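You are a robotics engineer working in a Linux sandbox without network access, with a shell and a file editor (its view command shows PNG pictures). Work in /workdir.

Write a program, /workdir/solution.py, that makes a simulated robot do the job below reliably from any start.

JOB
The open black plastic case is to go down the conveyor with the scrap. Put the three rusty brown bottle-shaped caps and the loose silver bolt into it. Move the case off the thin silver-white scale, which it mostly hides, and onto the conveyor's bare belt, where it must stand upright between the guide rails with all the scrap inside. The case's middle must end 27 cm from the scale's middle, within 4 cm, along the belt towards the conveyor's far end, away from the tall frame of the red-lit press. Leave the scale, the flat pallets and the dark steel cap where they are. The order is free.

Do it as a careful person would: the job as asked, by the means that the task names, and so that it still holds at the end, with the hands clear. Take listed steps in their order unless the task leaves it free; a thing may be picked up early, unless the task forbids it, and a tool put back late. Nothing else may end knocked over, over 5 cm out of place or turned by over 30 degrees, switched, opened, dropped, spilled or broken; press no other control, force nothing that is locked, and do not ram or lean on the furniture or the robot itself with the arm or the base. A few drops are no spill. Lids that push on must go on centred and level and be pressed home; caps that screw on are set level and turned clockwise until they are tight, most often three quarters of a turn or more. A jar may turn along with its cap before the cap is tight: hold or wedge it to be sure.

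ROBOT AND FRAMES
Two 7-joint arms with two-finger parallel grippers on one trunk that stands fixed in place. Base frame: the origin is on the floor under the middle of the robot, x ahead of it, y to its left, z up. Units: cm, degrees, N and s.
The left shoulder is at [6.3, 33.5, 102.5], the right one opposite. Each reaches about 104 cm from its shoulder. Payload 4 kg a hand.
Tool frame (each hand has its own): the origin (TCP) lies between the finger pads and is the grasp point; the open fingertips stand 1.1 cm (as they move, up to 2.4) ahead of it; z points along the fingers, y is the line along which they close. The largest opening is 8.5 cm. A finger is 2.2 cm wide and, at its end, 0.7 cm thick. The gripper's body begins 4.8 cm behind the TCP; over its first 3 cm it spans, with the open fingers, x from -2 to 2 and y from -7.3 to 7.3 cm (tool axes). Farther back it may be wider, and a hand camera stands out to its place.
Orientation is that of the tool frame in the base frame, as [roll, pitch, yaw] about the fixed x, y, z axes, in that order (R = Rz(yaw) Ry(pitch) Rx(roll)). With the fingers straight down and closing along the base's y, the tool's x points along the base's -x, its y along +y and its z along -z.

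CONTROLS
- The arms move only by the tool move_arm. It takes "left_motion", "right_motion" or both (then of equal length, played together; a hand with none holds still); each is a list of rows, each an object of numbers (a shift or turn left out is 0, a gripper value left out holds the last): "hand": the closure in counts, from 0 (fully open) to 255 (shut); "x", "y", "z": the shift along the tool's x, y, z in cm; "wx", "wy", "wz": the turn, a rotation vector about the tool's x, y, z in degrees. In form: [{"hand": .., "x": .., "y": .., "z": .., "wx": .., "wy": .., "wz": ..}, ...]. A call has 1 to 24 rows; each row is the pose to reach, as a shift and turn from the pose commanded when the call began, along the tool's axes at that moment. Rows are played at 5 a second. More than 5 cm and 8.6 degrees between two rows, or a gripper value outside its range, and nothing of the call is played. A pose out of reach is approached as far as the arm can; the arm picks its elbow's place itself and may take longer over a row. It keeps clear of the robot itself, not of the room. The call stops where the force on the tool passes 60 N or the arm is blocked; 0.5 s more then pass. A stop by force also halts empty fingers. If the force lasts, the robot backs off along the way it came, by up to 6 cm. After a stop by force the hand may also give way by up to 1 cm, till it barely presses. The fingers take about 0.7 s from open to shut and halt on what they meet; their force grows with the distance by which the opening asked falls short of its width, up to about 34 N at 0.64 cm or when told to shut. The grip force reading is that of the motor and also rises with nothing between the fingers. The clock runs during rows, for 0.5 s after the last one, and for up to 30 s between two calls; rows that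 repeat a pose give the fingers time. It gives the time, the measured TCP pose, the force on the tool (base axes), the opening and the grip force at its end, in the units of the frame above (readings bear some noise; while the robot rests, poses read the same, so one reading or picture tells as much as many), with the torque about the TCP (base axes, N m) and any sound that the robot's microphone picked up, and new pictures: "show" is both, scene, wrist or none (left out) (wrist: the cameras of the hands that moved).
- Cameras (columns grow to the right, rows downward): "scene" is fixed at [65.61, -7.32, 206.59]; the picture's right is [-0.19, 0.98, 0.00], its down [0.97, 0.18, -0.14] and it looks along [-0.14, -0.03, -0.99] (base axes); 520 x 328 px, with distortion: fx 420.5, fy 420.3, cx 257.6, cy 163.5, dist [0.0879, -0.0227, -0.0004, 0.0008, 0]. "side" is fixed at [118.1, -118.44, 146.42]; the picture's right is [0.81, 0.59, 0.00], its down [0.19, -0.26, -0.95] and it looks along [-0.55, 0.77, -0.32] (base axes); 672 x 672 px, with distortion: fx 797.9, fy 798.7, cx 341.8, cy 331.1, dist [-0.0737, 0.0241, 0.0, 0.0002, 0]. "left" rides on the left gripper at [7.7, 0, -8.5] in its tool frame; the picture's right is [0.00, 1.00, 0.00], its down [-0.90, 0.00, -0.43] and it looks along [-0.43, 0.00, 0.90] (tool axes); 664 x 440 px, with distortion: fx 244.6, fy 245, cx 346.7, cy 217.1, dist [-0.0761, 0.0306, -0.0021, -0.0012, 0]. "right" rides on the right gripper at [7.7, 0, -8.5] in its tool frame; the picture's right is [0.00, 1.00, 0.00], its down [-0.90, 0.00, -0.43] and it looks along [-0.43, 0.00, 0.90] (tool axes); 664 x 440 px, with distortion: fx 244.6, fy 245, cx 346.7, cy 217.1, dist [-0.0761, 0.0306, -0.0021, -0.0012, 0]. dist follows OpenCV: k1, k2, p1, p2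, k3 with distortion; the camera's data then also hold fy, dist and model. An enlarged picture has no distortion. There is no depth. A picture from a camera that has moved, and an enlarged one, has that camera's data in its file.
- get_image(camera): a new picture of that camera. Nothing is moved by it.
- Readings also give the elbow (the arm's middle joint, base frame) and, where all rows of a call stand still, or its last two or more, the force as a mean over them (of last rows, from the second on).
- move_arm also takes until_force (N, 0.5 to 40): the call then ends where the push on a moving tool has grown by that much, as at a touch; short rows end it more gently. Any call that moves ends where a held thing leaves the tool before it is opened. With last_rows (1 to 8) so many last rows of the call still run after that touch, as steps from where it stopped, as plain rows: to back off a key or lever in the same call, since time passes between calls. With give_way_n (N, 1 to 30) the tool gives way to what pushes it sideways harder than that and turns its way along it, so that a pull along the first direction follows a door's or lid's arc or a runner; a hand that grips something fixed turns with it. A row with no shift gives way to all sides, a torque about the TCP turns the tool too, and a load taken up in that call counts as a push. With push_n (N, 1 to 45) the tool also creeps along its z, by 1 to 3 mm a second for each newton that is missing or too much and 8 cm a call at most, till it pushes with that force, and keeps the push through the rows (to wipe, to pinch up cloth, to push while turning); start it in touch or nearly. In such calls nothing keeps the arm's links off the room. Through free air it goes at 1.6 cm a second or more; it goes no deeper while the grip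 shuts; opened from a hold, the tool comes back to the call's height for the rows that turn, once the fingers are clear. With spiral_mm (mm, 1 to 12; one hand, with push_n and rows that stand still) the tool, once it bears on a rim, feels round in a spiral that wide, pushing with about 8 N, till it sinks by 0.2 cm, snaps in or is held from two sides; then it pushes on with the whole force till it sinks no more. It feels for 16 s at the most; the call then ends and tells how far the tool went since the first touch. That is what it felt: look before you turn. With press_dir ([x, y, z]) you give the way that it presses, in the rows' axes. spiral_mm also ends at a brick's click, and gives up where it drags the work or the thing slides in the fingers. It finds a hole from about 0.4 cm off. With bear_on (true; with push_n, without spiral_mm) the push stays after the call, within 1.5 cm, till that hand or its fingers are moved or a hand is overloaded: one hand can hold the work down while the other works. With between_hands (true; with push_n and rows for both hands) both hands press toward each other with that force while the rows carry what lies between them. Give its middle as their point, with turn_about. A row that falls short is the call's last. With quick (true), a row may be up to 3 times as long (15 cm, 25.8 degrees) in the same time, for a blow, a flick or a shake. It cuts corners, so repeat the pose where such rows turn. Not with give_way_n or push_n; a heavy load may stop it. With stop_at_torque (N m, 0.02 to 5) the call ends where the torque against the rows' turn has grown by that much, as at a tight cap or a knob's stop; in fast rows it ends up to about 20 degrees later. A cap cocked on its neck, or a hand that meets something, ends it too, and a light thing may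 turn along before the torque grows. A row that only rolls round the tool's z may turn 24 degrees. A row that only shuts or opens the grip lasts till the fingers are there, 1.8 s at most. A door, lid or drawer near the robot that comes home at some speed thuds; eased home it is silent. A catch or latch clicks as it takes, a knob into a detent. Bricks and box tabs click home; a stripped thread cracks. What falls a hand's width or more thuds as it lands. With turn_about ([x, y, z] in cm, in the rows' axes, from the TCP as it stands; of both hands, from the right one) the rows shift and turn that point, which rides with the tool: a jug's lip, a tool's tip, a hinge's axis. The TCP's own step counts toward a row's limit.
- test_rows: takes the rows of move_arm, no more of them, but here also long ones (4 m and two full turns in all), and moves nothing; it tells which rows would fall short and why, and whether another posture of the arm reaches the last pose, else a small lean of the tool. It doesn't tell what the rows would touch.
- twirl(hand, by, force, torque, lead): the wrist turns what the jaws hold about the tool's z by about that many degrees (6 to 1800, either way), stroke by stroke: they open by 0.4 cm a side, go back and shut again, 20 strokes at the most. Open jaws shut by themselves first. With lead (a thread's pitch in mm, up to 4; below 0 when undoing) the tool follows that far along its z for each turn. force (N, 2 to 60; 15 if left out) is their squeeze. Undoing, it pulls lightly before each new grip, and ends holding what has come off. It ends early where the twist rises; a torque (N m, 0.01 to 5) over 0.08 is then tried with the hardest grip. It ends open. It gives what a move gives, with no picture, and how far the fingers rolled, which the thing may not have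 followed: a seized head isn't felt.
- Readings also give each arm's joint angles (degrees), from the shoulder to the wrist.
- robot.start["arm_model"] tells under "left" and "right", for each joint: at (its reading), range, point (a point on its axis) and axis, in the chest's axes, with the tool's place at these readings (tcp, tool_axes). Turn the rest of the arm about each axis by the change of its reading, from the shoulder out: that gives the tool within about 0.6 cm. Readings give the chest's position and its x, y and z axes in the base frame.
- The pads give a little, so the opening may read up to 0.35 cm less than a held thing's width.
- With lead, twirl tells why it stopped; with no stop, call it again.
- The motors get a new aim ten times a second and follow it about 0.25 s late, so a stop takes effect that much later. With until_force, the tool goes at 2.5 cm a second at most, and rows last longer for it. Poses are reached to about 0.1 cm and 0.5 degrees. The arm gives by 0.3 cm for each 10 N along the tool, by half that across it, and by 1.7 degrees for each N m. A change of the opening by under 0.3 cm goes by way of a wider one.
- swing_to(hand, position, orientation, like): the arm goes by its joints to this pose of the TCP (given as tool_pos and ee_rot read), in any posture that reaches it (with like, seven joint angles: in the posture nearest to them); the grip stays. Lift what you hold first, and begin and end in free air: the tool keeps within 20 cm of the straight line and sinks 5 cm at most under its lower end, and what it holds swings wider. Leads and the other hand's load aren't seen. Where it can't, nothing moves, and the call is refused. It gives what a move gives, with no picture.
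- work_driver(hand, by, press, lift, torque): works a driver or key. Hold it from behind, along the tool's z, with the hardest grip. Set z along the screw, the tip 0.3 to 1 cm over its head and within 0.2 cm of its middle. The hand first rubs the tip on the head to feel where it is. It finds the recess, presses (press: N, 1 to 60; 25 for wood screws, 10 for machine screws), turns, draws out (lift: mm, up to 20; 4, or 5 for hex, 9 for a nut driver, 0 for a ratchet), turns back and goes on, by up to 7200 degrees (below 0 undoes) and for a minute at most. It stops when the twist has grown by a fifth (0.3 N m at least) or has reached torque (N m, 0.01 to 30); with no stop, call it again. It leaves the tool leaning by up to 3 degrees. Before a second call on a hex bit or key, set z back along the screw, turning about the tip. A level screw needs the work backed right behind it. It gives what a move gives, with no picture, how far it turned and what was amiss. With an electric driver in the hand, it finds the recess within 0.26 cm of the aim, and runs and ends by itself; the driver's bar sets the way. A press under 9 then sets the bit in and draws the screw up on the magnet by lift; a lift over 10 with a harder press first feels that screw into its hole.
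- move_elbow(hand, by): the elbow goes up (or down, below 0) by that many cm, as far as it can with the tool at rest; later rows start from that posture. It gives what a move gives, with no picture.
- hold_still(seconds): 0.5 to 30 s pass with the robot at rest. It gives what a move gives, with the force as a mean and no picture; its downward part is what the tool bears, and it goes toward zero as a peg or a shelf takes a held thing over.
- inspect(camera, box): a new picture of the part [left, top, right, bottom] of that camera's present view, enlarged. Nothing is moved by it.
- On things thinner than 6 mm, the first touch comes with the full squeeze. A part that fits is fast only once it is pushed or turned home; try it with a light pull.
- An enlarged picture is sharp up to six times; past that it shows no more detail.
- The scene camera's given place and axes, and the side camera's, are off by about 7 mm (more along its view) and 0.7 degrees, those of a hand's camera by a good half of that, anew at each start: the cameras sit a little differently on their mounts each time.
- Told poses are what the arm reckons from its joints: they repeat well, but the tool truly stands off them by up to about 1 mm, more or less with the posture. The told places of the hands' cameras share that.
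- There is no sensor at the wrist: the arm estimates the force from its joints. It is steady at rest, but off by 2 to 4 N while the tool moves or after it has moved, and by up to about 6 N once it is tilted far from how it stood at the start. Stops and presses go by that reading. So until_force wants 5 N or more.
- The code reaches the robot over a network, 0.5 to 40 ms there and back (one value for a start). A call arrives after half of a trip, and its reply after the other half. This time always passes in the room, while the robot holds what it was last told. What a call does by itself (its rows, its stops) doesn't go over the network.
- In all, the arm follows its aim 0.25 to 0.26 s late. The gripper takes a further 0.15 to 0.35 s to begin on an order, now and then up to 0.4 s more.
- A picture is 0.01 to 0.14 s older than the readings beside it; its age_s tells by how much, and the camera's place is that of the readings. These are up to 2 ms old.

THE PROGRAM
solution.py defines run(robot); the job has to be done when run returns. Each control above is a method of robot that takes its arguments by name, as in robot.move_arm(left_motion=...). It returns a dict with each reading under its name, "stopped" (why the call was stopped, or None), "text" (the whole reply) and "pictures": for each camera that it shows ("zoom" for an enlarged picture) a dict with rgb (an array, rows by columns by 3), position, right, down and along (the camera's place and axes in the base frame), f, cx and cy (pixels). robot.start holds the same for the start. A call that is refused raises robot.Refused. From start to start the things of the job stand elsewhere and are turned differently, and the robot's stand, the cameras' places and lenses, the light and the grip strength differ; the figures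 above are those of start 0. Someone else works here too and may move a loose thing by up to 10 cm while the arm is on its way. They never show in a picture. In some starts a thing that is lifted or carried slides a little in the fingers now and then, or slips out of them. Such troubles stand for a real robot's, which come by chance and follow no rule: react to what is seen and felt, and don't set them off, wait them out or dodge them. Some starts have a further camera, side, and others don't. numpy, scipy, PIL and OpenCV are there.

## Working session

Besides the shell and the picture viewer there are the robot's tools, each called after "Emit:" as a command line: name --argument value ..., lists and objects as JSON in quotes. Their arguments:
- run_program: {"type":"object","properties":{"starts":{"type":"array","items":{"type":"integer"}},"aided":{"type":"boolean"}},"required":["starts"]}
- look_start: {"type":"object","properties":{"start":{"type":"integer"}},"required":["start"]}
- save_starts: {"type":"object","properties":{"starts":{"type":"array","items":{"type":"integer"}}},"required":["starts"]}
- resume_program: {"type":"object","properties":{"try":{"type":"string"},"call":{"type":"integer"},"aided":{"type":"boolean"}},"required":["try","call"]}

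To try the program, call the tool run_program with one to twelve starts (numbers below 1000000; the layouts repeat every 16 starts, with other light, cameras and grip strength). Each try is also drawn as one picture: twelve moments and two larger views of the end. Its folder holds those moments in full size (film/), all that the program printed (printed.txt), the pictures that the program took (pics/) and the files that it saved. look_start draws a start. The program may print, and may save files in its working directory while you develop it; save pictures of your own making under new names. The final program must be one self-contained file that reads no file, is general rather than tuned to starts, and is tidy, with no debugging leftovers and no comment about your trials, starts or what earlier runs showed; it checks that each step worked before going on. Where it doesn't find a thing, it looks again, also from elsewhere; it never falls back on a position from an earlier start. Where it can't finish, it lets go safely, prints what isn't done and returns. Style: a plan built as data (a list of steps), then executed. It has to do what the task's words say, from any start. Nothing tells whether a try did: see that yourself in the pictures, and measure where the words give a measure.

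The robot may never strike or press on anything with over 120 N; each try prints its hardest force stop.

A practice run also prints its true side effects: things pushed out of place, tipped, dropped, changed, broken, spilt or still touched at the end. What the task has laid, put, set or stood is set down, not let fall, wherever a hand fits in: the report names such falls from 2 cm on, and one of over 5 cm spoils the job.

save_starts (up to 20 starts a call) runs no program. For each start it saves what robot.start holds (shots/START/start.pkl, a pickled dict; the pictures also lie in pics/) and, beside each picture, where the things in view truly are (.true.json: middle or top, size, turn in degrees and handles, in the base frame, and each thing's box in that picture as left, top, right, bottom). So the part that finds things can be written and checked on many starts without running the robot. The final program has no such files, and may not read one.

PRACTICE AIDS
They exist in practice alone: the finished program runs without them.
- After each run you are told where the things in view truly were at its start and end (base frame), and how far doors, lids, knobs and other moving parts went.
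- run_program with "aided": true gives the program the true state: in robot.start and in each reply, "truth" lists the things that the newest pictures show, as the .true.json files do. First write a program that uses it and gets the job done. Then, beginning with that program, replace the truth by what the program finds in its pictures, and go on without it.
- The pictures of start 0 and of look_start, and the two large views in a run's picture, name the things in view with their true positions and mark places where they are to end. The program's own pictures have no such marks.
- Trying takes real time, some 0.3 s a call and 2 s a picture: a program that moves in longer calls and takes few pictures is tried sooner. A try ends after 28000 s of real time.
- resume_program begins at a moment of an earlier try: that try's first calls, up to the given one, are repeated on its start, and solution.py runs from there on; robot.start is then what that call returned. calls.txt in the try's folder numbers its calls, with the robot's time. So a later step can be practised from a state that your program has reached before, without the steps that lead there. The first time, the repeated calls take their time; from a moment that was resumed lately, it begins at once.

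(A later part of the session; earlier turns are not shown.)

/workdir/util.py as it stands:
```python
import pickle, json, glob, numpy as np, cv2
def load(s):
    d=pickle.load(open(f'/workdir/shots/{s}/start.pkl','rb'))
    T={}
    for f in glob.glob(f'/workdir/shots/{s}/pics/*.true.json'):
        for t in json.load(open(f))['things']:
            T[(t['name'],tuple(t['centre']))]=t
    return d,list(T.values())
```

View /workdir/v/all_scene.png

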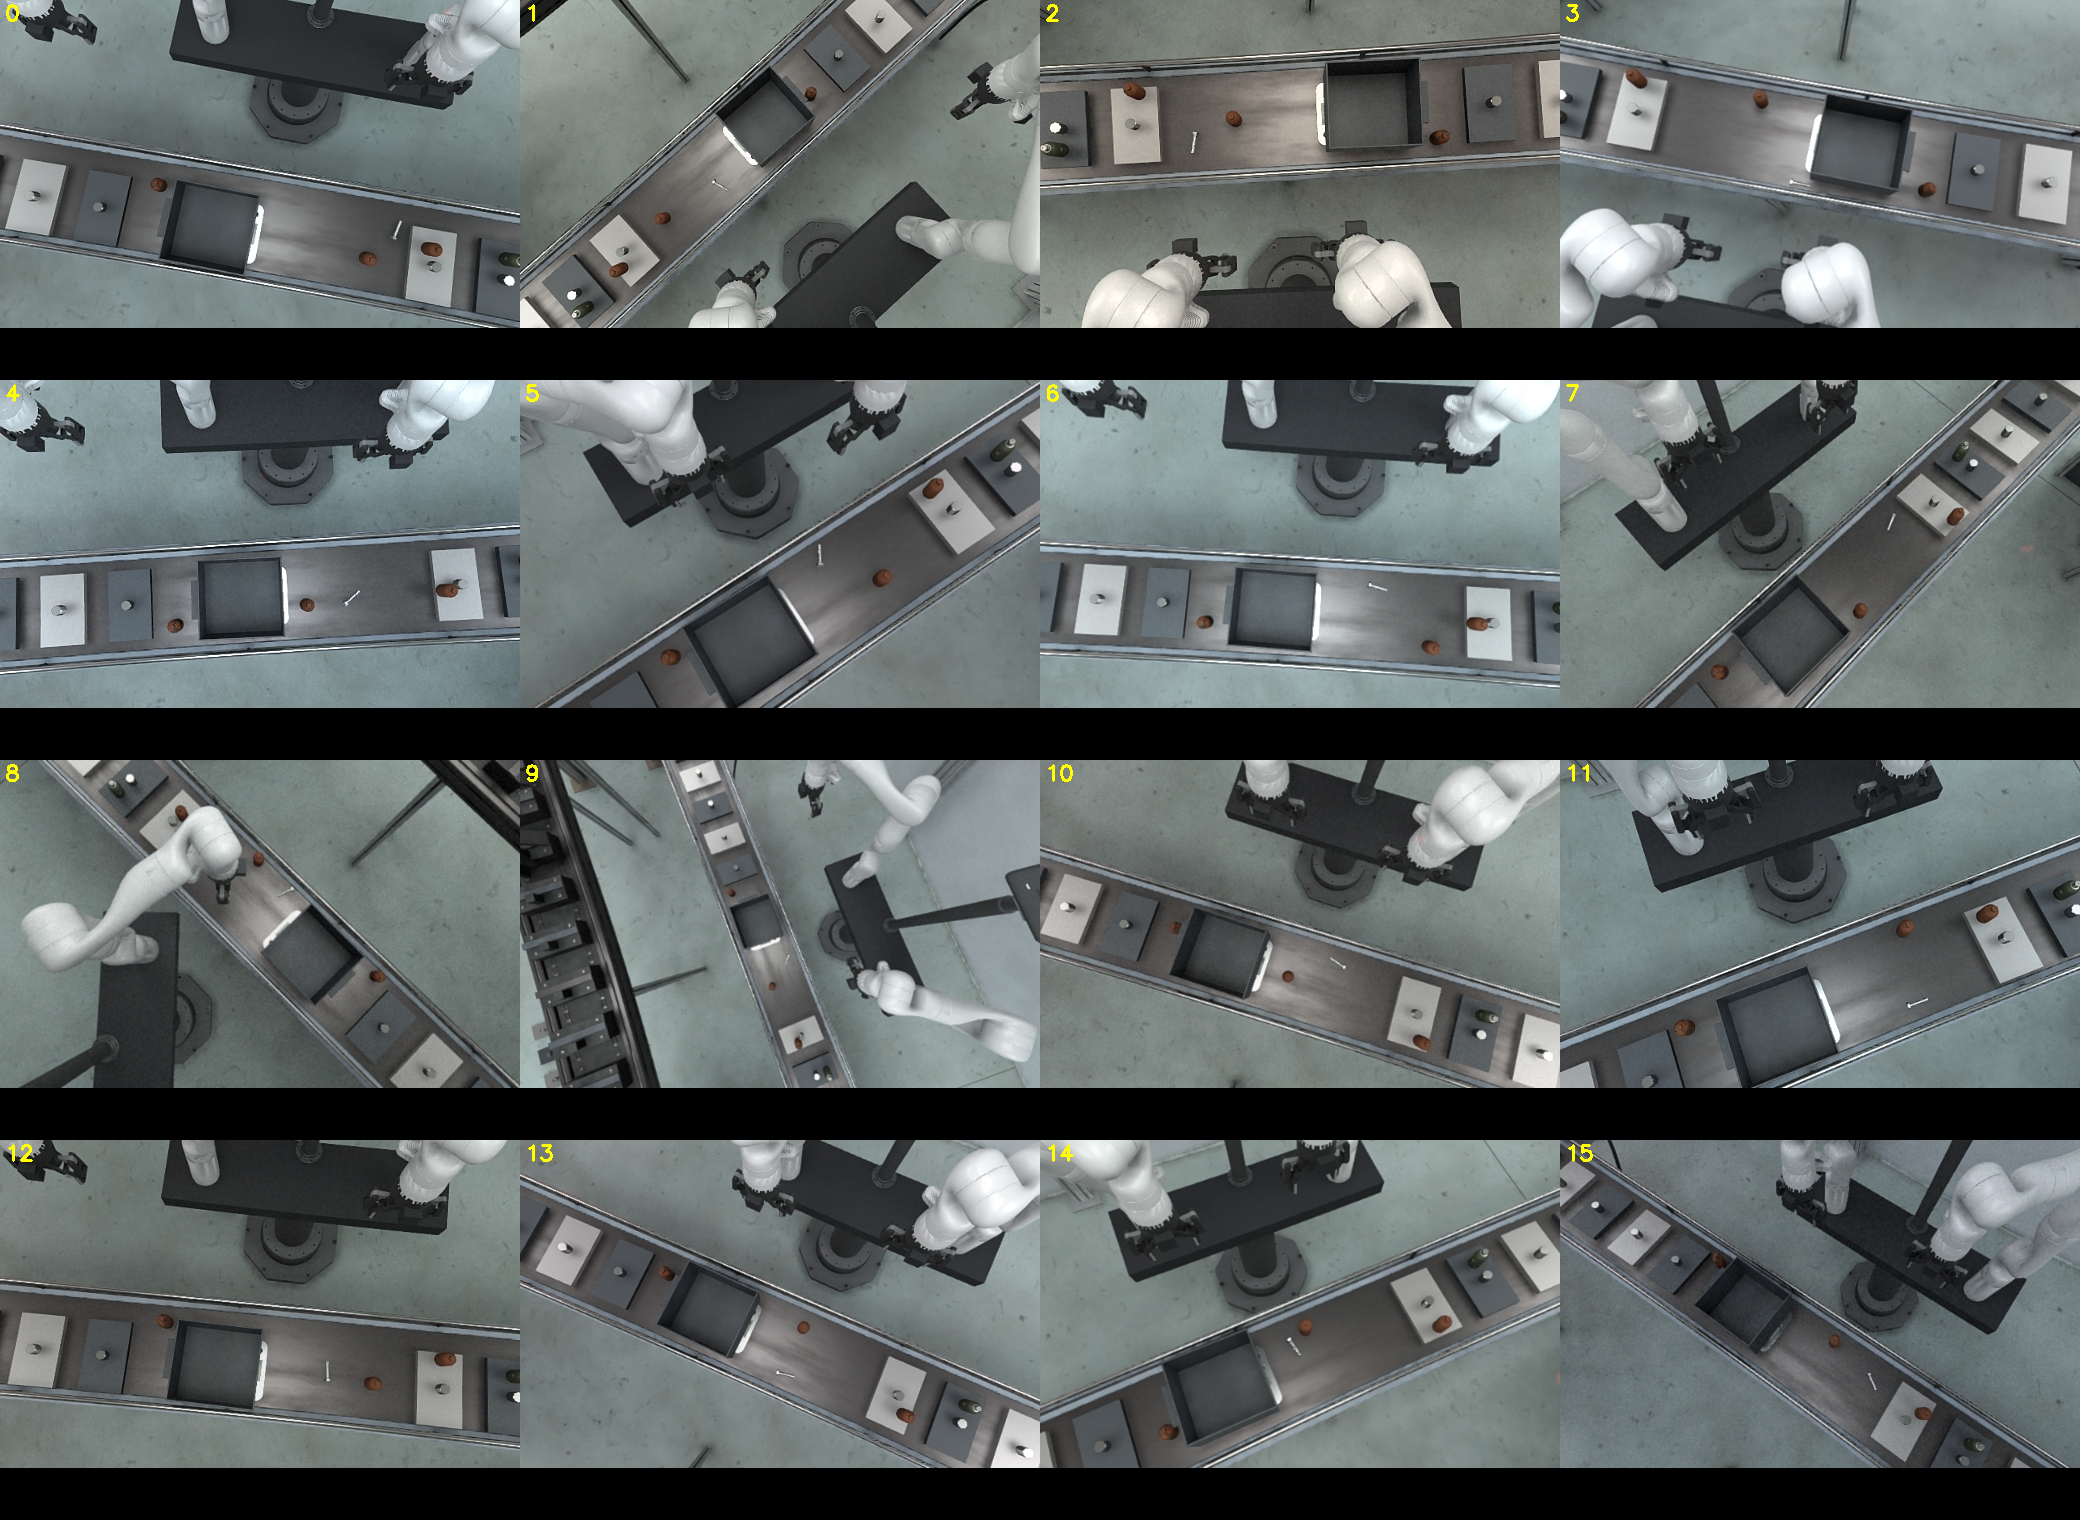

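View /workdir/v/all_side.png

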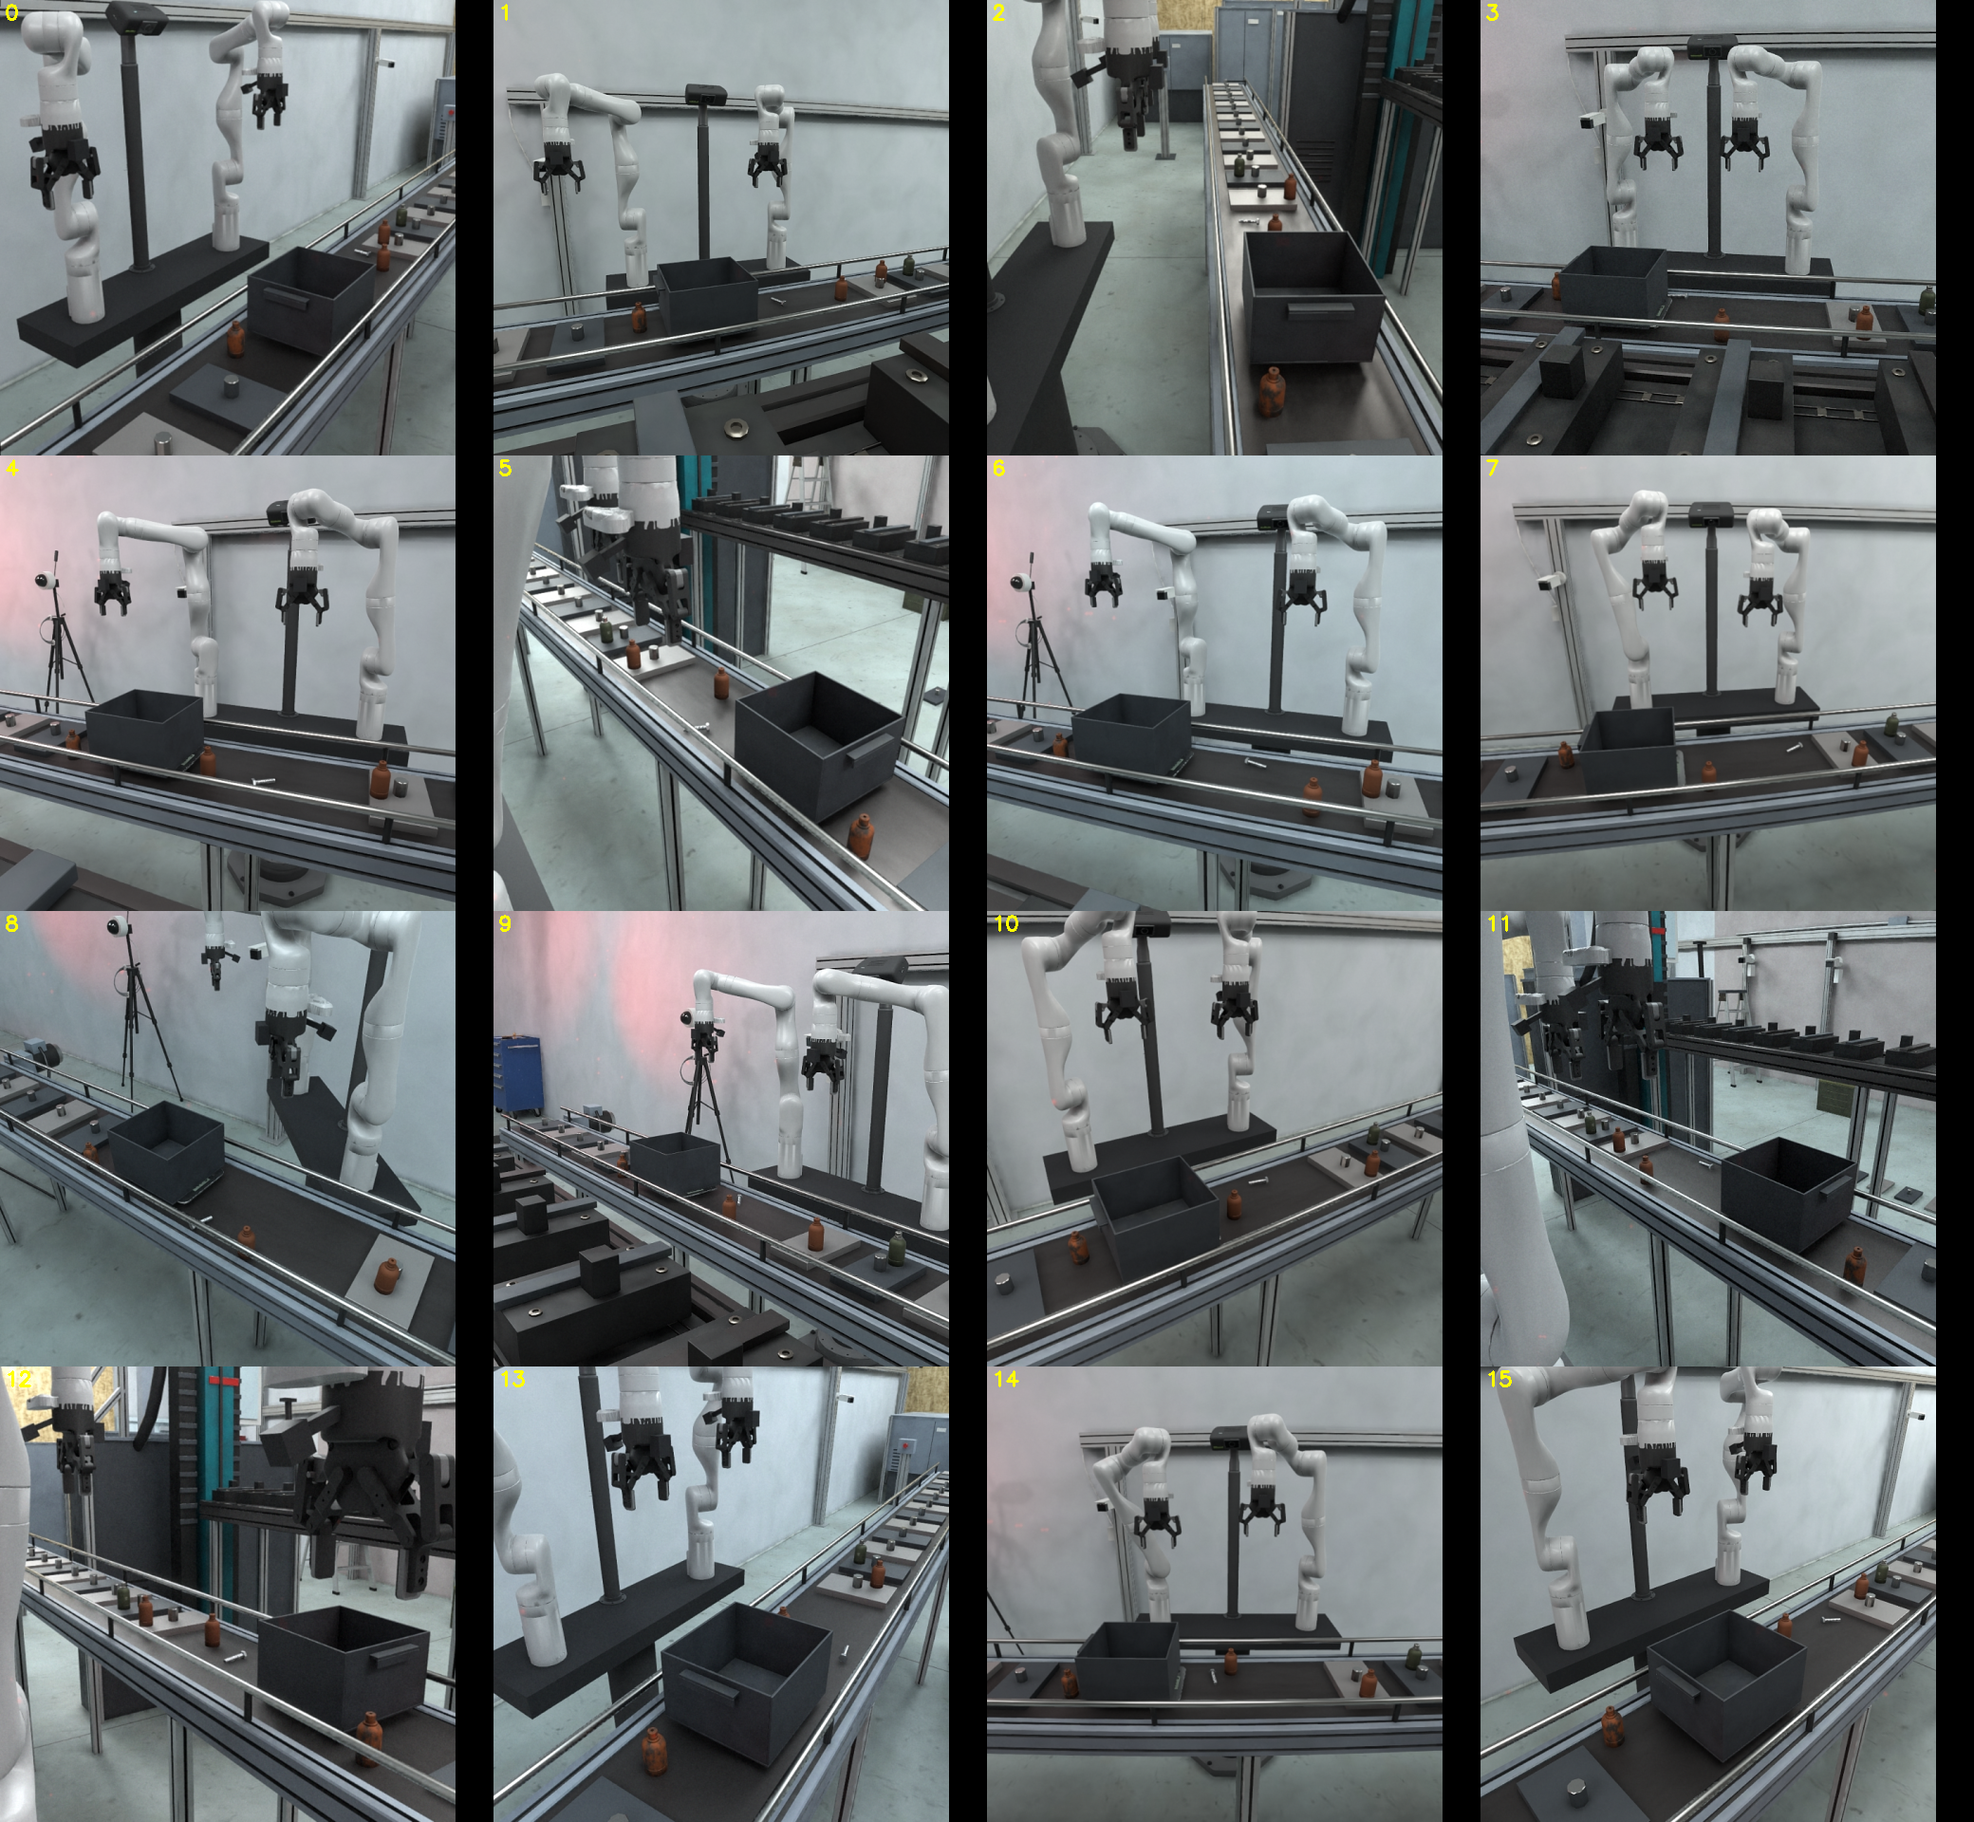

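View /workdir/v/all_left.png

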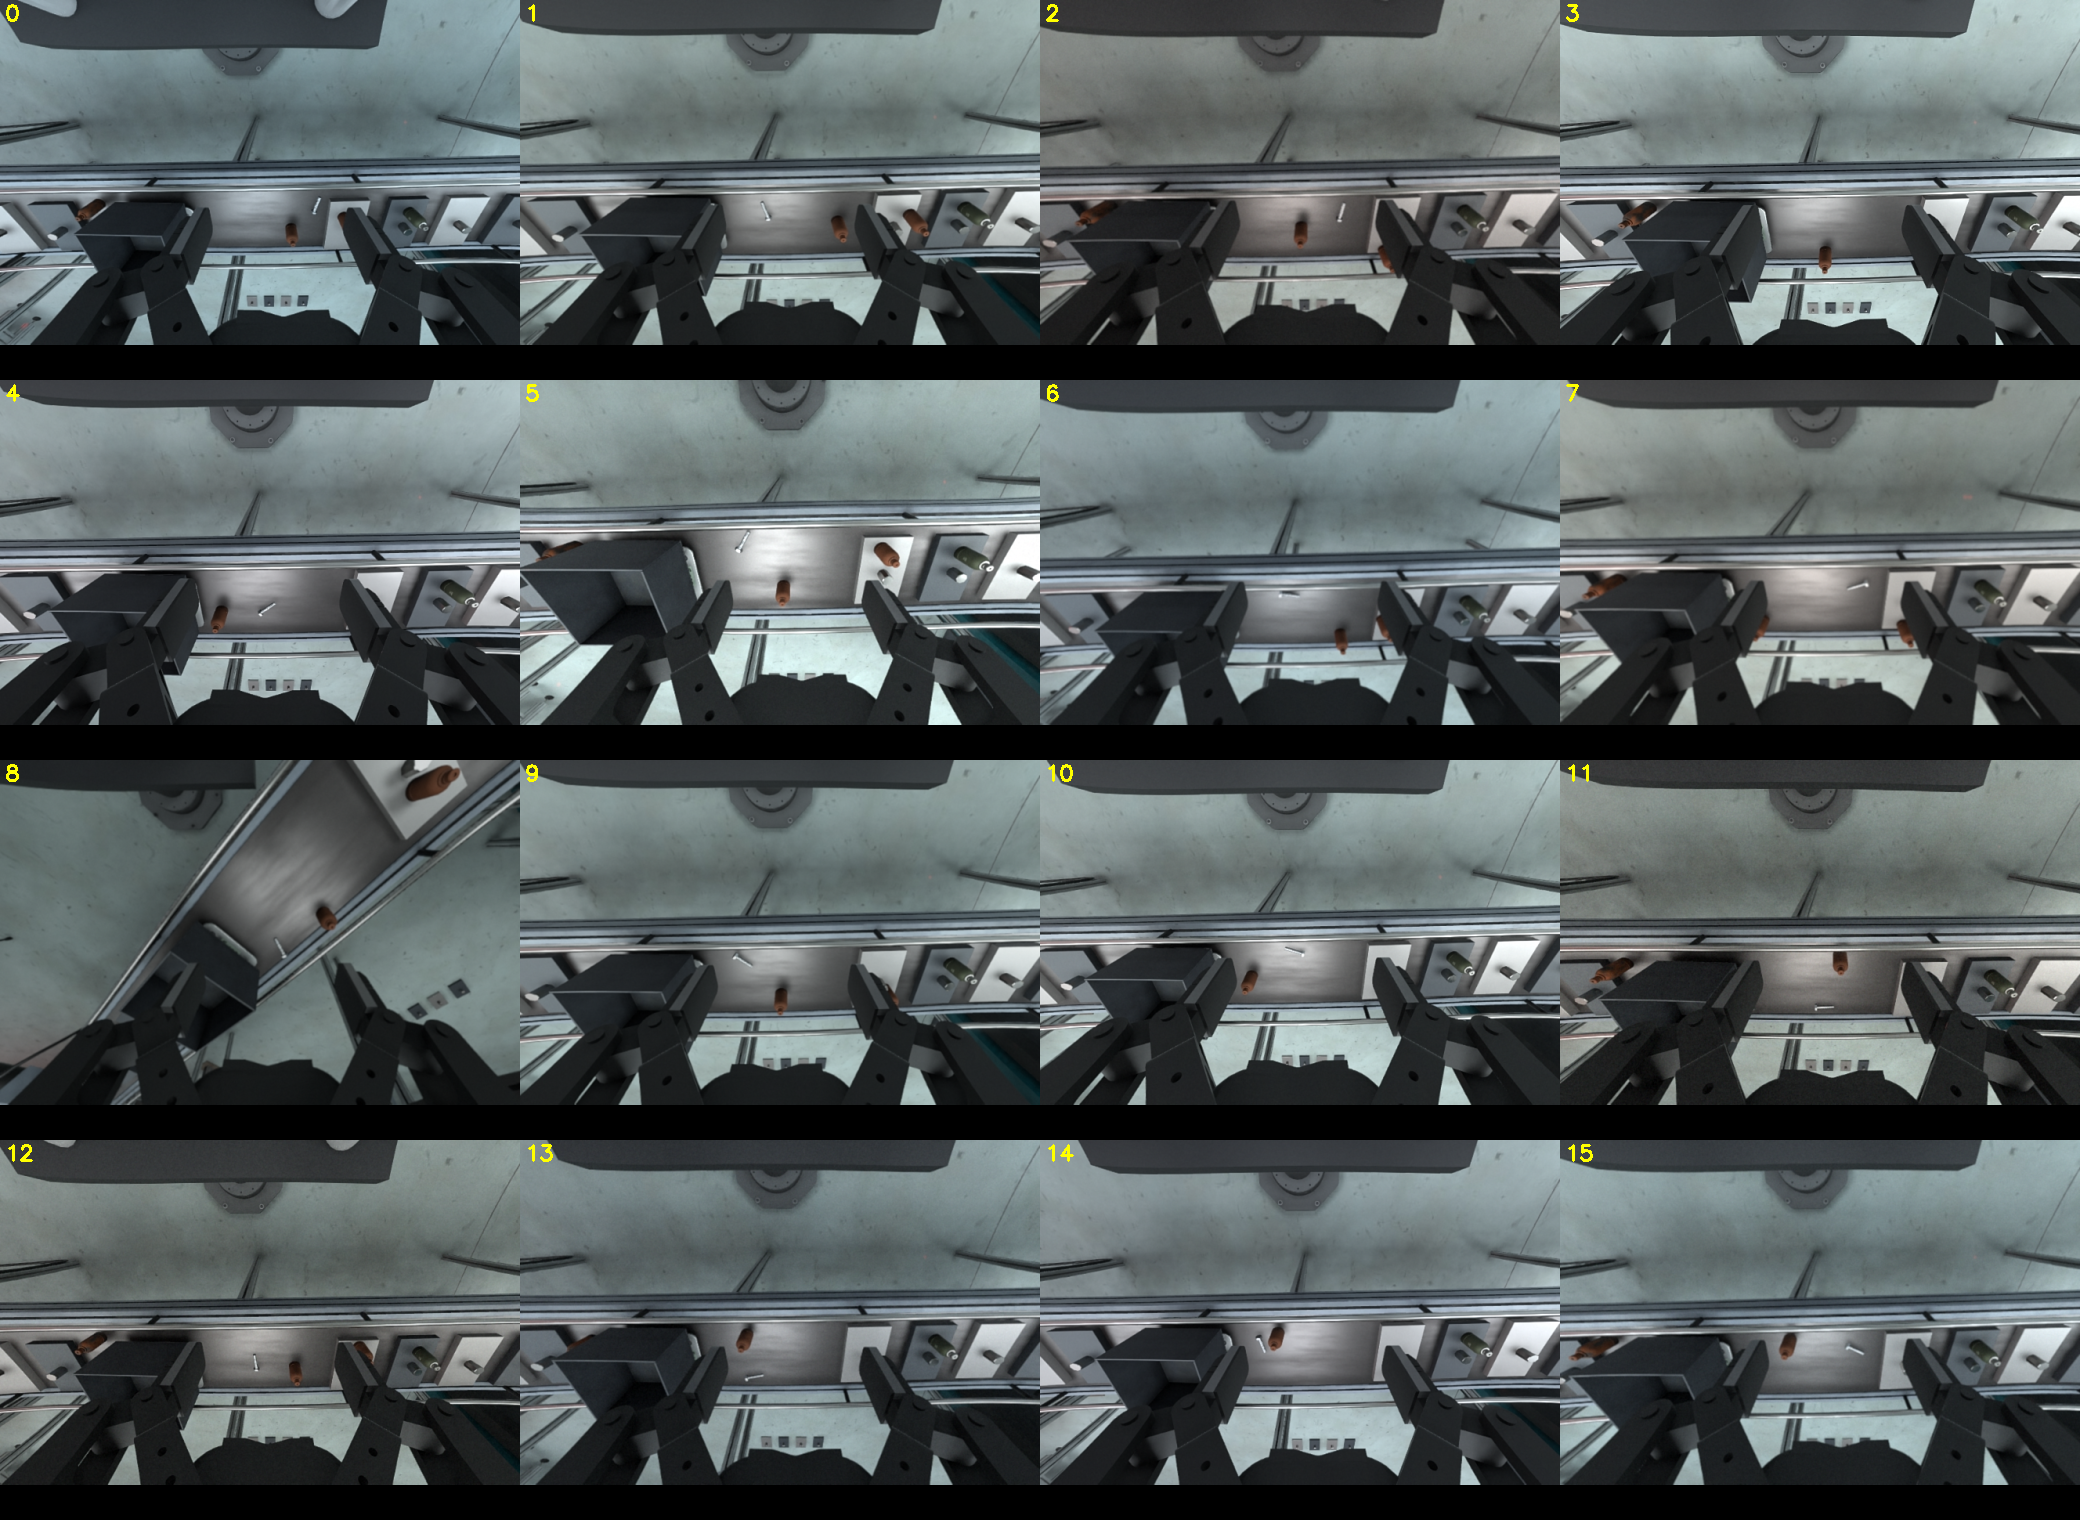

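Emit:
look_start --start 8

```text
t: 0.0
left_tool_pos: [35.96, 50.33, 118.03]
left_ee_rot: [-180.0, 0.0, 179.9]
left_force: [0.0, 0.0, 0.0]
left_wrist_torque: [0.0, 0.0, 0.0]
left_grip_width: 8.51
left_grip_force: 0.1
left_joint angles: [-1.7, 4.5, 32.2, 77.8, -2.4, 98.4, -146.5]
left_elbow: [9.61, 33.7, 144.4]
right_tool_pos: [39.82, -41.88, 118.02]
right_ee_rot: [180.0, 0.0, 180.0]
right_force: [0.0, 0.0, 0.0]
right_wrist_torque: [0.0, 0.0, 0.0]
right_grip_width: 8.51
right_grip_force: 0.0
right_joint angles: [21.9, 5.4, 42.3, 77.4, -3.7, 98.6, -160.3]
right_elbow: [10.3, -32.02, 144.31]
chest position: [0.02, 0.01, 102.49]
chest axes: [[1.0, 0.0, 0.0], [0.0, 1.0, 0.0], [0.0, 0.0, 1.0]]
pictures: runs/002_start8/pics/000_scene.png, runs/002_start8/pics/000_right.png, runs/002_start8/pics/000_left.png, runs/002_start8/pics/000_side.png
```

Emit:
save_starts --starts '[16,17,18,19,20,21,22,23,24,25,26,27,28,29,30,31,40,56,72,41]'

```text
shots/16: start.pkl, pics/000_scene.true.json, pics/000_right.true.json, pics/000_left.true.json, pics/000_side.true.json
shots/17: start.pkl, pics/000_scene.true.json, pics/000_right.true.json, pics/000_left.true.json, pics/000_side.true.json
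shots/18: start.pkl, pics/000_scene.true.json, pics/000_right.true.json, pics/000_left.true.json, pics/000_side.true.json
shots/19: start.pkl, pics/000_scene.true.json, pics/000_right.true.json, pics/000_left.true.json, pics/000_side.true.json
shots/20: start.pkl, pics/000_scene.true.json, pics/000_right.true.json, pics/000_left.true.json, pics/000_side.true.json
shots/21: start.pkl, pics/000_scene.true.json, pics/000_right.true.json, pics/000_left.true.json, pics/000_side.true.json
shots/22: start.pkl, pics/000_scene.true.json, pics/000_right.true.json, pics/000_left.true.json, pics/000_side.true.json
shots/23: start.pkl, pics/000_scene.true.json, pics/000_right.true.json, pics/000_left.true.json, pics/000_side.true.json
shots/24: start.pkl, pics/000_scene.true.json, pics/000_right.true.json, pics/000_left.true.json, pics/000_side.true.json
shots/25: start.pkl, pics/000_scene.true.json, pics/000_right.true.json, pics/000_left.true.json, pics/000_side.true.json
shots/26: start.pkl, pics/000_scene.true.json, pics/000_right.true.json, pics/000_left.true.json, pics/000_side.true.json
shots/27: start.pkl, pics/000_scene.true.json, pics/000_right.true.json, pics/000_left.true.json, pics/000_side.true.json
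shots/28: start.pkl, pics/000_scene.true.json, pics/000_right.true.json, pics/000_left.true.json, pics/000_side.true.json
shots/29: start.pkl, pics/000_scene.true.json, pics/000_right.true.json, pics/000_left.true.json, pics/000_side.true.json
shots/30: start.pkl, pics/000_scene.true.json, pics/000_right.true.json, pics/000_left.true.json, pics/000_side.true.json
shots/31: start.pkl, pics/000_scene.true.json, pics/000_right.true.json, pics/000_left.true.json, pics/000_side.true.json
shots/40: start.pkl, pics/000_scene.true.json, pics/000_right.true.json, pics/000_left.true.json, pics/000_side.true.json
shots/56: start.pkl, pics/000_scene.true.json, pics/000_right.true.json, pics/000_left.true.json, pics/000_side.true.json
shots/72: start.pkl, pics/000_scene.true.json, pics/000_right.true.json, pics/000_left.true.json, pics/000_side.true.json
shots/41: start.pkl, pics/000_scene.true.json, pics/000_right.true.json, pics/000_left.true.json, pics/000_side.true.json
```

```bash
cd /workdir; python3 -c "
from util import *
for s in list(range(16,32))+[40,56,72,41]:
    d,T=load(s)
    p=d['pictures']['scene']
    print(s,d['left_tool_pos'],d['right_tool_pos'],p['position'],p['f'],p['rgb'].shape,d['pictures']['left']['f'],[t['centre'] for t in T if t['name'] in('bolt',)])
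"
```

```text
16 [39.29, 24.02, 118.0] [35.35, -12.8, 120.84] [ 46.57  -3.23 197.92] 433.1 (328, 520, 3) 244.6 [[59.4, 31.9, 84.4]]
17 [34.61, 14.8, 117.99] [36.1, -10.54, 118.0] [ 53.    -6.33 198.66] 277.6 (328, 520, 3) 244.6 [[60.0, 5.8, 84.4]]
18 [34.71, 14.48, 118.0] [35.61, -12.14, 118.03] [ 89.22  -6.76 193.75] 433.1 (328, 520, 3) 244.6 [[59.4, 25.2, 84.4]]
19 [33.34, 17.46, 117.98] [31.79, -56.71, 118.01] [ 54.58 -44.99 202.88] 383.4 (328, 520, 3) 244.6 [[53.6, -2.1, 84.4]]
20 [35.92, 11.14, 118.02] [29.57, -58.88, 118.03] [ 72.04  16.4  200.65] 239.3 (328, 520, 3) 244.6 [[67.1, 9.9, 84.4]]
21 [37.33, 4.57, 123.17] [39.05, -24.36, 118.0] [ 60.94 -14.66 196.43] 433.1 (328, 520, 3) 244.6 [[56.0, -6.5, 84.4]]
22 [35.02, 13.75, 121.45] [30.62, -57.86, 117.98] [ 63.28  26.87 198.71] 246.0 (328, 520, 3) 244.6 [[62.0, 7.1, 84.4]]
23 [36.78, 7.72, 117.99] [36.62, -27.66, 117.98] [ 74.46 -12.81 200.02] 433.1 (328, 520, 3) 244.6 [[59.5, 16.8, 84.4]]
24 [37.85, 50.03, 118.05] [37.49, 2.84, 123.26] [ 74.32  24.92 231.73] 433.1 (328, 520, 3) 244.6 [[53.5, 52.4, 84.4]]
25 [35.22, 13.16, 118.01] [33.19, -17.71, 122.92] [ 60.67  -3.43 202.19] 352.1 (328, 520, 3) 244.6 [[58.0, -2.7, 84.4]]
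26 [35.64, 12.08, 118.01] [39.46, -23.67, 118.01] [ 77.36 -16.98 197.97] 428.9 (328, 520, 3) 244.6 [[56.9, 8.5, 84.4]]
27 [35.51, 12.42, 118.02] [34.0, -16.1, 120.42] [ 74.41   9.29 194.83] 320.6 (328, 520, 3) 244.6 [[74.1, 10.1, 84.4]]
28 [33.07, 17.93, 118.01] [32.21, -56.27, 117.94] [ 68.28 -15.23 207.44] 400.1 (328, 520, 3) 244.6 [[66.3, 11.4, 84.4]]
29 [45.71, 5.15, 120.57] [35.7, -29.04, 120.8] [ 41.65 -36.76 196.7 ] 312.5 (328, 520, 3) 244.6 [[73.4, -3.0, 84.4]]
30 [36.86, 7.59, 118.01] [32.31, -19.27, 124.28] [ 69.07 -30.6  195.93] 333.7 (328, 520, 3) 244.6 [[61.2, -7.3, 84.4]]
31 [36.47, 9.15, 121.89] [31.24, -21.03, 125.15] [ 69.83  17.79 195.78] 288.7 (328, 520, 3) 244.6 [[60.3, 19.1, 84.4]]
40 [35.63, 40.93, 117.94] [39.93, -41.85, 121.59] [ 70.33   6.32 210.21] 297.8 (328, 520, 3) 244.6 [[53.5, 52.4, 84.4]]
56 [32.55, 43.45, 117.98] [39.81, -41.89, 118.06] [ 58.34  36.19 213.42] 327.1 (328, 520, 3) 244.6 [[53.5, 52.4, 84.4]]
72 [25.8, 37.99, 122.93] [45.91, 2.11, 118.0] [ 42.35  28.36 200.77] 416.5 (328, 520, 3) 244.6 [[53.5, 52.4, 84.4]]
41 [35.06, 13.64, 117.99] [28.48, -59.84, 120.62] [ 76.63 -29.17 203.58] 375.6 (328, 520, 3) 244.6 [[58.0, -2.7, 84.4]]
```

View /workdir/runs/002_start8/pics/000_side.png

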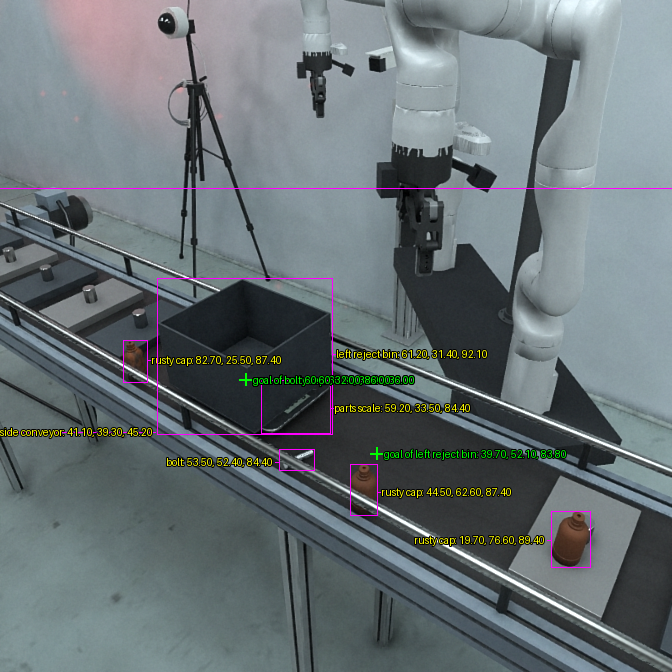

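```bash
cd /workdir; cat > exp_lib.py <<'E'
import numpy as np, cv2, pickle, time
from scipy.spatial.transform import Rotation as Rot
def pose(r,h):
    return np.array(r[h+'_tool_pos'],float), Rot.from_euler('xyz',r[h+'_ee_rot'],degrees=True).as_matrix()
DOWN=np.diag([-1.,1,-1])
def Rz(a): return Rot.from_euler('z',a,degrees=True).as_matrix()
def ori(yaw,tilt=0,az=0):
    ax=np.array([np.sin(np.radians(az)),-np.cos(np.radians(az)),0])
    return Rot.from_rotvec(ax*np.radians(tilt)).as_matrix()@Rz(yaw)@DOWN
class B:
    def __init__(s,robot):
        s.robot=robot; s.r=robot.start; s.cmd={h:pose(s.r,h) for h in('left','right')}; s.log=[]
    def go(s,h,p,R=None,hand=None,step=4.5,**kw):
        p=np.array(p,float)
        while True:
            p0,R0=s.cmd[h]
            if R is None: R=R0
            d=R0.T@(p-p0); w=np.degrees(Rot.from_matrix(R0.T@R).as_rotvec())
            n=int(max(1,np.ceil(np.linalg.norm(d)/step),np.ceil(np.linalg.norm(w)/8)))
            m=min(n,24)
            rows=[dict(zip(('x','y','z','wx','wy','wz'),map(float,np.r_[d,w]*(i+1)/n))) for i in range(m)]
            if hand is not None:
                for r in rows: r['hand']=hand
            s.r=s.robot.move_arm(**{h+'_motion':rows},**kw)
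            s.cmd[h]=(p0+R0@d*m/n,R0@Rot.from_rotvec(np.radians(w*m/n)).as_matrix())
            pm,Rm=pose(s.r,h)
            print('go',h,np.round(p,1),'t',s.r['t'],'err',np.round(pm-s.cmd[h][0],2),np.round(np.degrees(Rot.from_matrix(Rm@s.cmd[h][1].T).as_rotvec()),2),'F',s.r[h+'_force'],'T',s.r[h+'_wrist_torque'],'w',s.r[h+'_grip_width'],s.r[h+'_grip_force'],'q',s.r[h+'_joint angles'],s.r['stopped'])
            if s.r['stopped']: s.cmd[h]=(pm,Rm); return s.r
            if m==n: return s.r
    def keep(s,name,r):
        pickle.dump(dict(r),open(name+'.pkl','wb'))
E
cat > e1.py <<'E'
def run(robot):
    b=B(robot)
    r=robot.inspect(camera='scene',box=[100,40,360,204]); b.keep('z0',r); print(r['text']); print({k:(v if k!='rgb' else v.shape) for k,v in r['pictures']['zoom'].items()}, list(r))
    r=robot.inspect(camera='scene',box=[0,0,520,328]); b.keep('z1',r); print({k:(v if k!='rgb' else v.shape) for k,v in r['pictures']['zoom'].items()})
    r=robot.inspect(camera='scene',box=[270,45,400,175]); b.keep('z2',r); print({k:(v if k!='rgb' else v.shape) for k,v in r['pictures']['zoom'].items()})
    b.go('left',[25,55,118])
    i=0
    for yaw,hand in [(0,0),(-45,0),(-90,0),(-90,110),(-90,180),(-90,255),(-180,255)]:
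        b.go('right',[47,-25,117],ori(yaw),hand=hand)
        r=b.go('right',[47,-25,117],ori(yaw),hand=hand,show='wrist'); b.keep(f'w{i}',r)
        r=robot.inspect(camera='side',box=[150,0,490,340]); r=dict(r); r['last']={k:v for k,v in b.r.items() if k!='pictures'}; b.keep(f'g{i}',r); i+=1
    print(b.r['text'])
    for hand in [0,40,80,120,160,200,230,255]:
        b.go('right',[47,-25,117],hand=hand)
    r=robot.test_rows(right_motion=[dict(x=10),dict(x=20),dict(x=30),dict(x=40)]); print(r)
    r=robot.test_rows(right_motion=[dict(x=5)]); print(r)
    r=robot.get_image(camera='scene'); print(r['text'],list(r))
E
cat exp_lib.py e1.py > solution.py
```

```text
(no output)
```

Emit:
run_program --starts '[2]' --aided true

```text
start 2: the program ran to its end; ended at 30 s after 36 calls; force stops 0; side effects: none; picture: runs/004_start2/film.png
truly, at the start (base frame, cm): rusty cap middle [57.9, -39.5, 87.4], turned -14.0 degrees; left reject bin middle [65.5, -21.8, 92.1], turned 0.0 degrees; rusty cap middle [72.8, 38.9, 89.4], turned 6.0 degrees; rusty cap middle [65.0, 14.0, 87.4], turned -171.0 degrees; bolt middle [59.4, 25.2, 84.4], turned 167.0 degrees; side conveyor middle [56.9, -1.3, 45.2], turned 0.0 degrees
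truly, at the end (base frame, cm): rusty cap middle [57.9, -39.5, 87.4], turned -14.0 degrees; left reject bin middle [65.5, -21.8, 92.1], turned 0.0 degrees; rusty cap middle [72.8, 38.9, 89.4], turned 6.0 degrees; rusty cap middle [65.0, 14.0, 87.4], turned -171.0 degrees; bolt middle [59.4, 25.2, 84.4], turned 167.0 degrees; side conveyor middle [56.9, -1.3, 45.2], turned 0.0 degrees; parts scale middle [65.5, -18.9, 84.4], turned 180.0 degrees; stock steel cap middle [58.5, 59.1, 89.4], turned 0.0 degrees
truly, parts that move: parts scale tare button slides from 0 (shut) to 2 (open) mm: 1.9 at the start, 1.9 to 1.9 on the way, 1.9 at the end
 (1 is at the shoulder); short by 4.8 cm and 0.0 degrees; no clear posture reaches the last pose from here)', 'truth': [{'name': 'rusty cap', 'centre': [57.9, -39.5, 87.4], 'size': [3.7, 3.6, 7.8], 'yaw': -14.0, 'tilt': 0, 'foot_top_z': [83.5, 91.3]}, {'name': 'left reject bin', 'centre': [65.5, -21.8, 92.1], 'size': [20.6, 23.8, 13.5], 'yaw': 0.0, 'tilt': 0, 'foot_top_z': [85.3, 98.9], 'handles': [[65.5, -33.5, 96.7]]}, {'name': 'rusty cap', 'centre': [72.8, 38.9, 89.4], 'size': [3.7, 3.6, 7.8], 'yaw': 6.0, 'tilt': 0, 'foot_top_z': [85.5, 93.3]}, {'name': 'rusty cap', 'centre': [65.0, 14.0, 87.4], 'size': [3.7, 3.6, 7.8], 'yaw': -171.0, 'tilt': 0, 'foot_top_z': [83.5, 91.3]}, {'name': 'bolt', 'centre': [59.4, 25.2, 84.4], 'size': [5.8, 2.0, 1.7], 'yaw': 167.0, 'tilt': 0, 'foot_top_z': [83.5, 85.2]}, {'name': 'side conveyor', 'centre': [56.9, -1.3, 45.2], 'size': [60.5, 557.5, 91.1], 'yaw': 0.0, 'tilt': 0, 'foot_top_z': [-0.3, 90.8]}, {'name': 'parts scale', 'centre': [65.5, -18.9, 84.4], 'size': [17.0, 22.0, 1.8], 'yaw': 180.0, 'tilt': 0, 'foot_top_z': [83.5, 85.3]}, {'name': 'stock steel cap', 'centre': [58.5, 59.1, 89.4], 'size':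 [3.7, 3.6, 7.8], 'yaw': 0.0, 'tilt': 0, 'foot_top_z': [85.5, 93.3]}], 'pictures': {}}
{'stopped': None, 'text': 'every row is in reach', 'every row is in reach': '', 'truth': [{'name': 'rusty cap', 'centre': [57.9, -39.5, 87.4], 'size': [3.7, 3.6, 7.8], 'yaw': -14.0, 'tilt': 0, 'foot_top_z': [83.5, 91.3]}, {'name': 'left reject bin', 'centre': [65.5, -21.8, 92.1], 'size': [20.6, 23.8, 13.5], 'yaw': 0.0, 'tilt': 0, 'foot_top_z': [85.3, 98.9], 'handles': [[65.5, -33.5, 96.7]]}, {'name': 'rusty cap', 'centre': [72.8, 38.9, 89.4], 'size': [3.7, 3.6, 7.8], 'yaw': 6.0, 'tilt': 0, 'foot_top_z': [85.5, 93.3]}, {'name': 'rusty cap', 'centre': [65.0, 14.0, 87.4], 'size': [3.7, 3.6, 7.8], 'yaw': -171.0, 'tilt': 0, 'foot_top_z': [83.5, 91.3]}, {'name': 'bolt', 'centre': [59.4, 25.2, 84.4], 'size': [5.8, 2.0, 1.7], 'yaw': 167.0, 'tilt': 0, 'foot_top_z': [83.5, 85.2]}, {'name': 'side conveyor', 'centre': [56.9, -1.3, 45.2], 'size': [60.5, 557.5, 91.1], 'yaw': 0.0, 'tilt': 0, 'foot_top_z': [-0.3, 90.8]}, {'name': 'parts scale', 'centre': [65.5, -18.9, 84.4], 'size': [17.0, 22.0, 1.8], 'yaw': 180.0, 'tilt': 0, 'foot_top_z': [83.5, 85.3]}, {'name': 'stock steel cap', 'centre': [58.5, 59.1, 89.4], 'size': [3.7, 3.6, 7.8], 'yaw': 0.0, 'tilt': 0, 'foot_top_z': [85.5, 93.3]}], 'pictures': {}}
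taken ['stopped', 'text', 'taken', 'truth', 'pictures']
```

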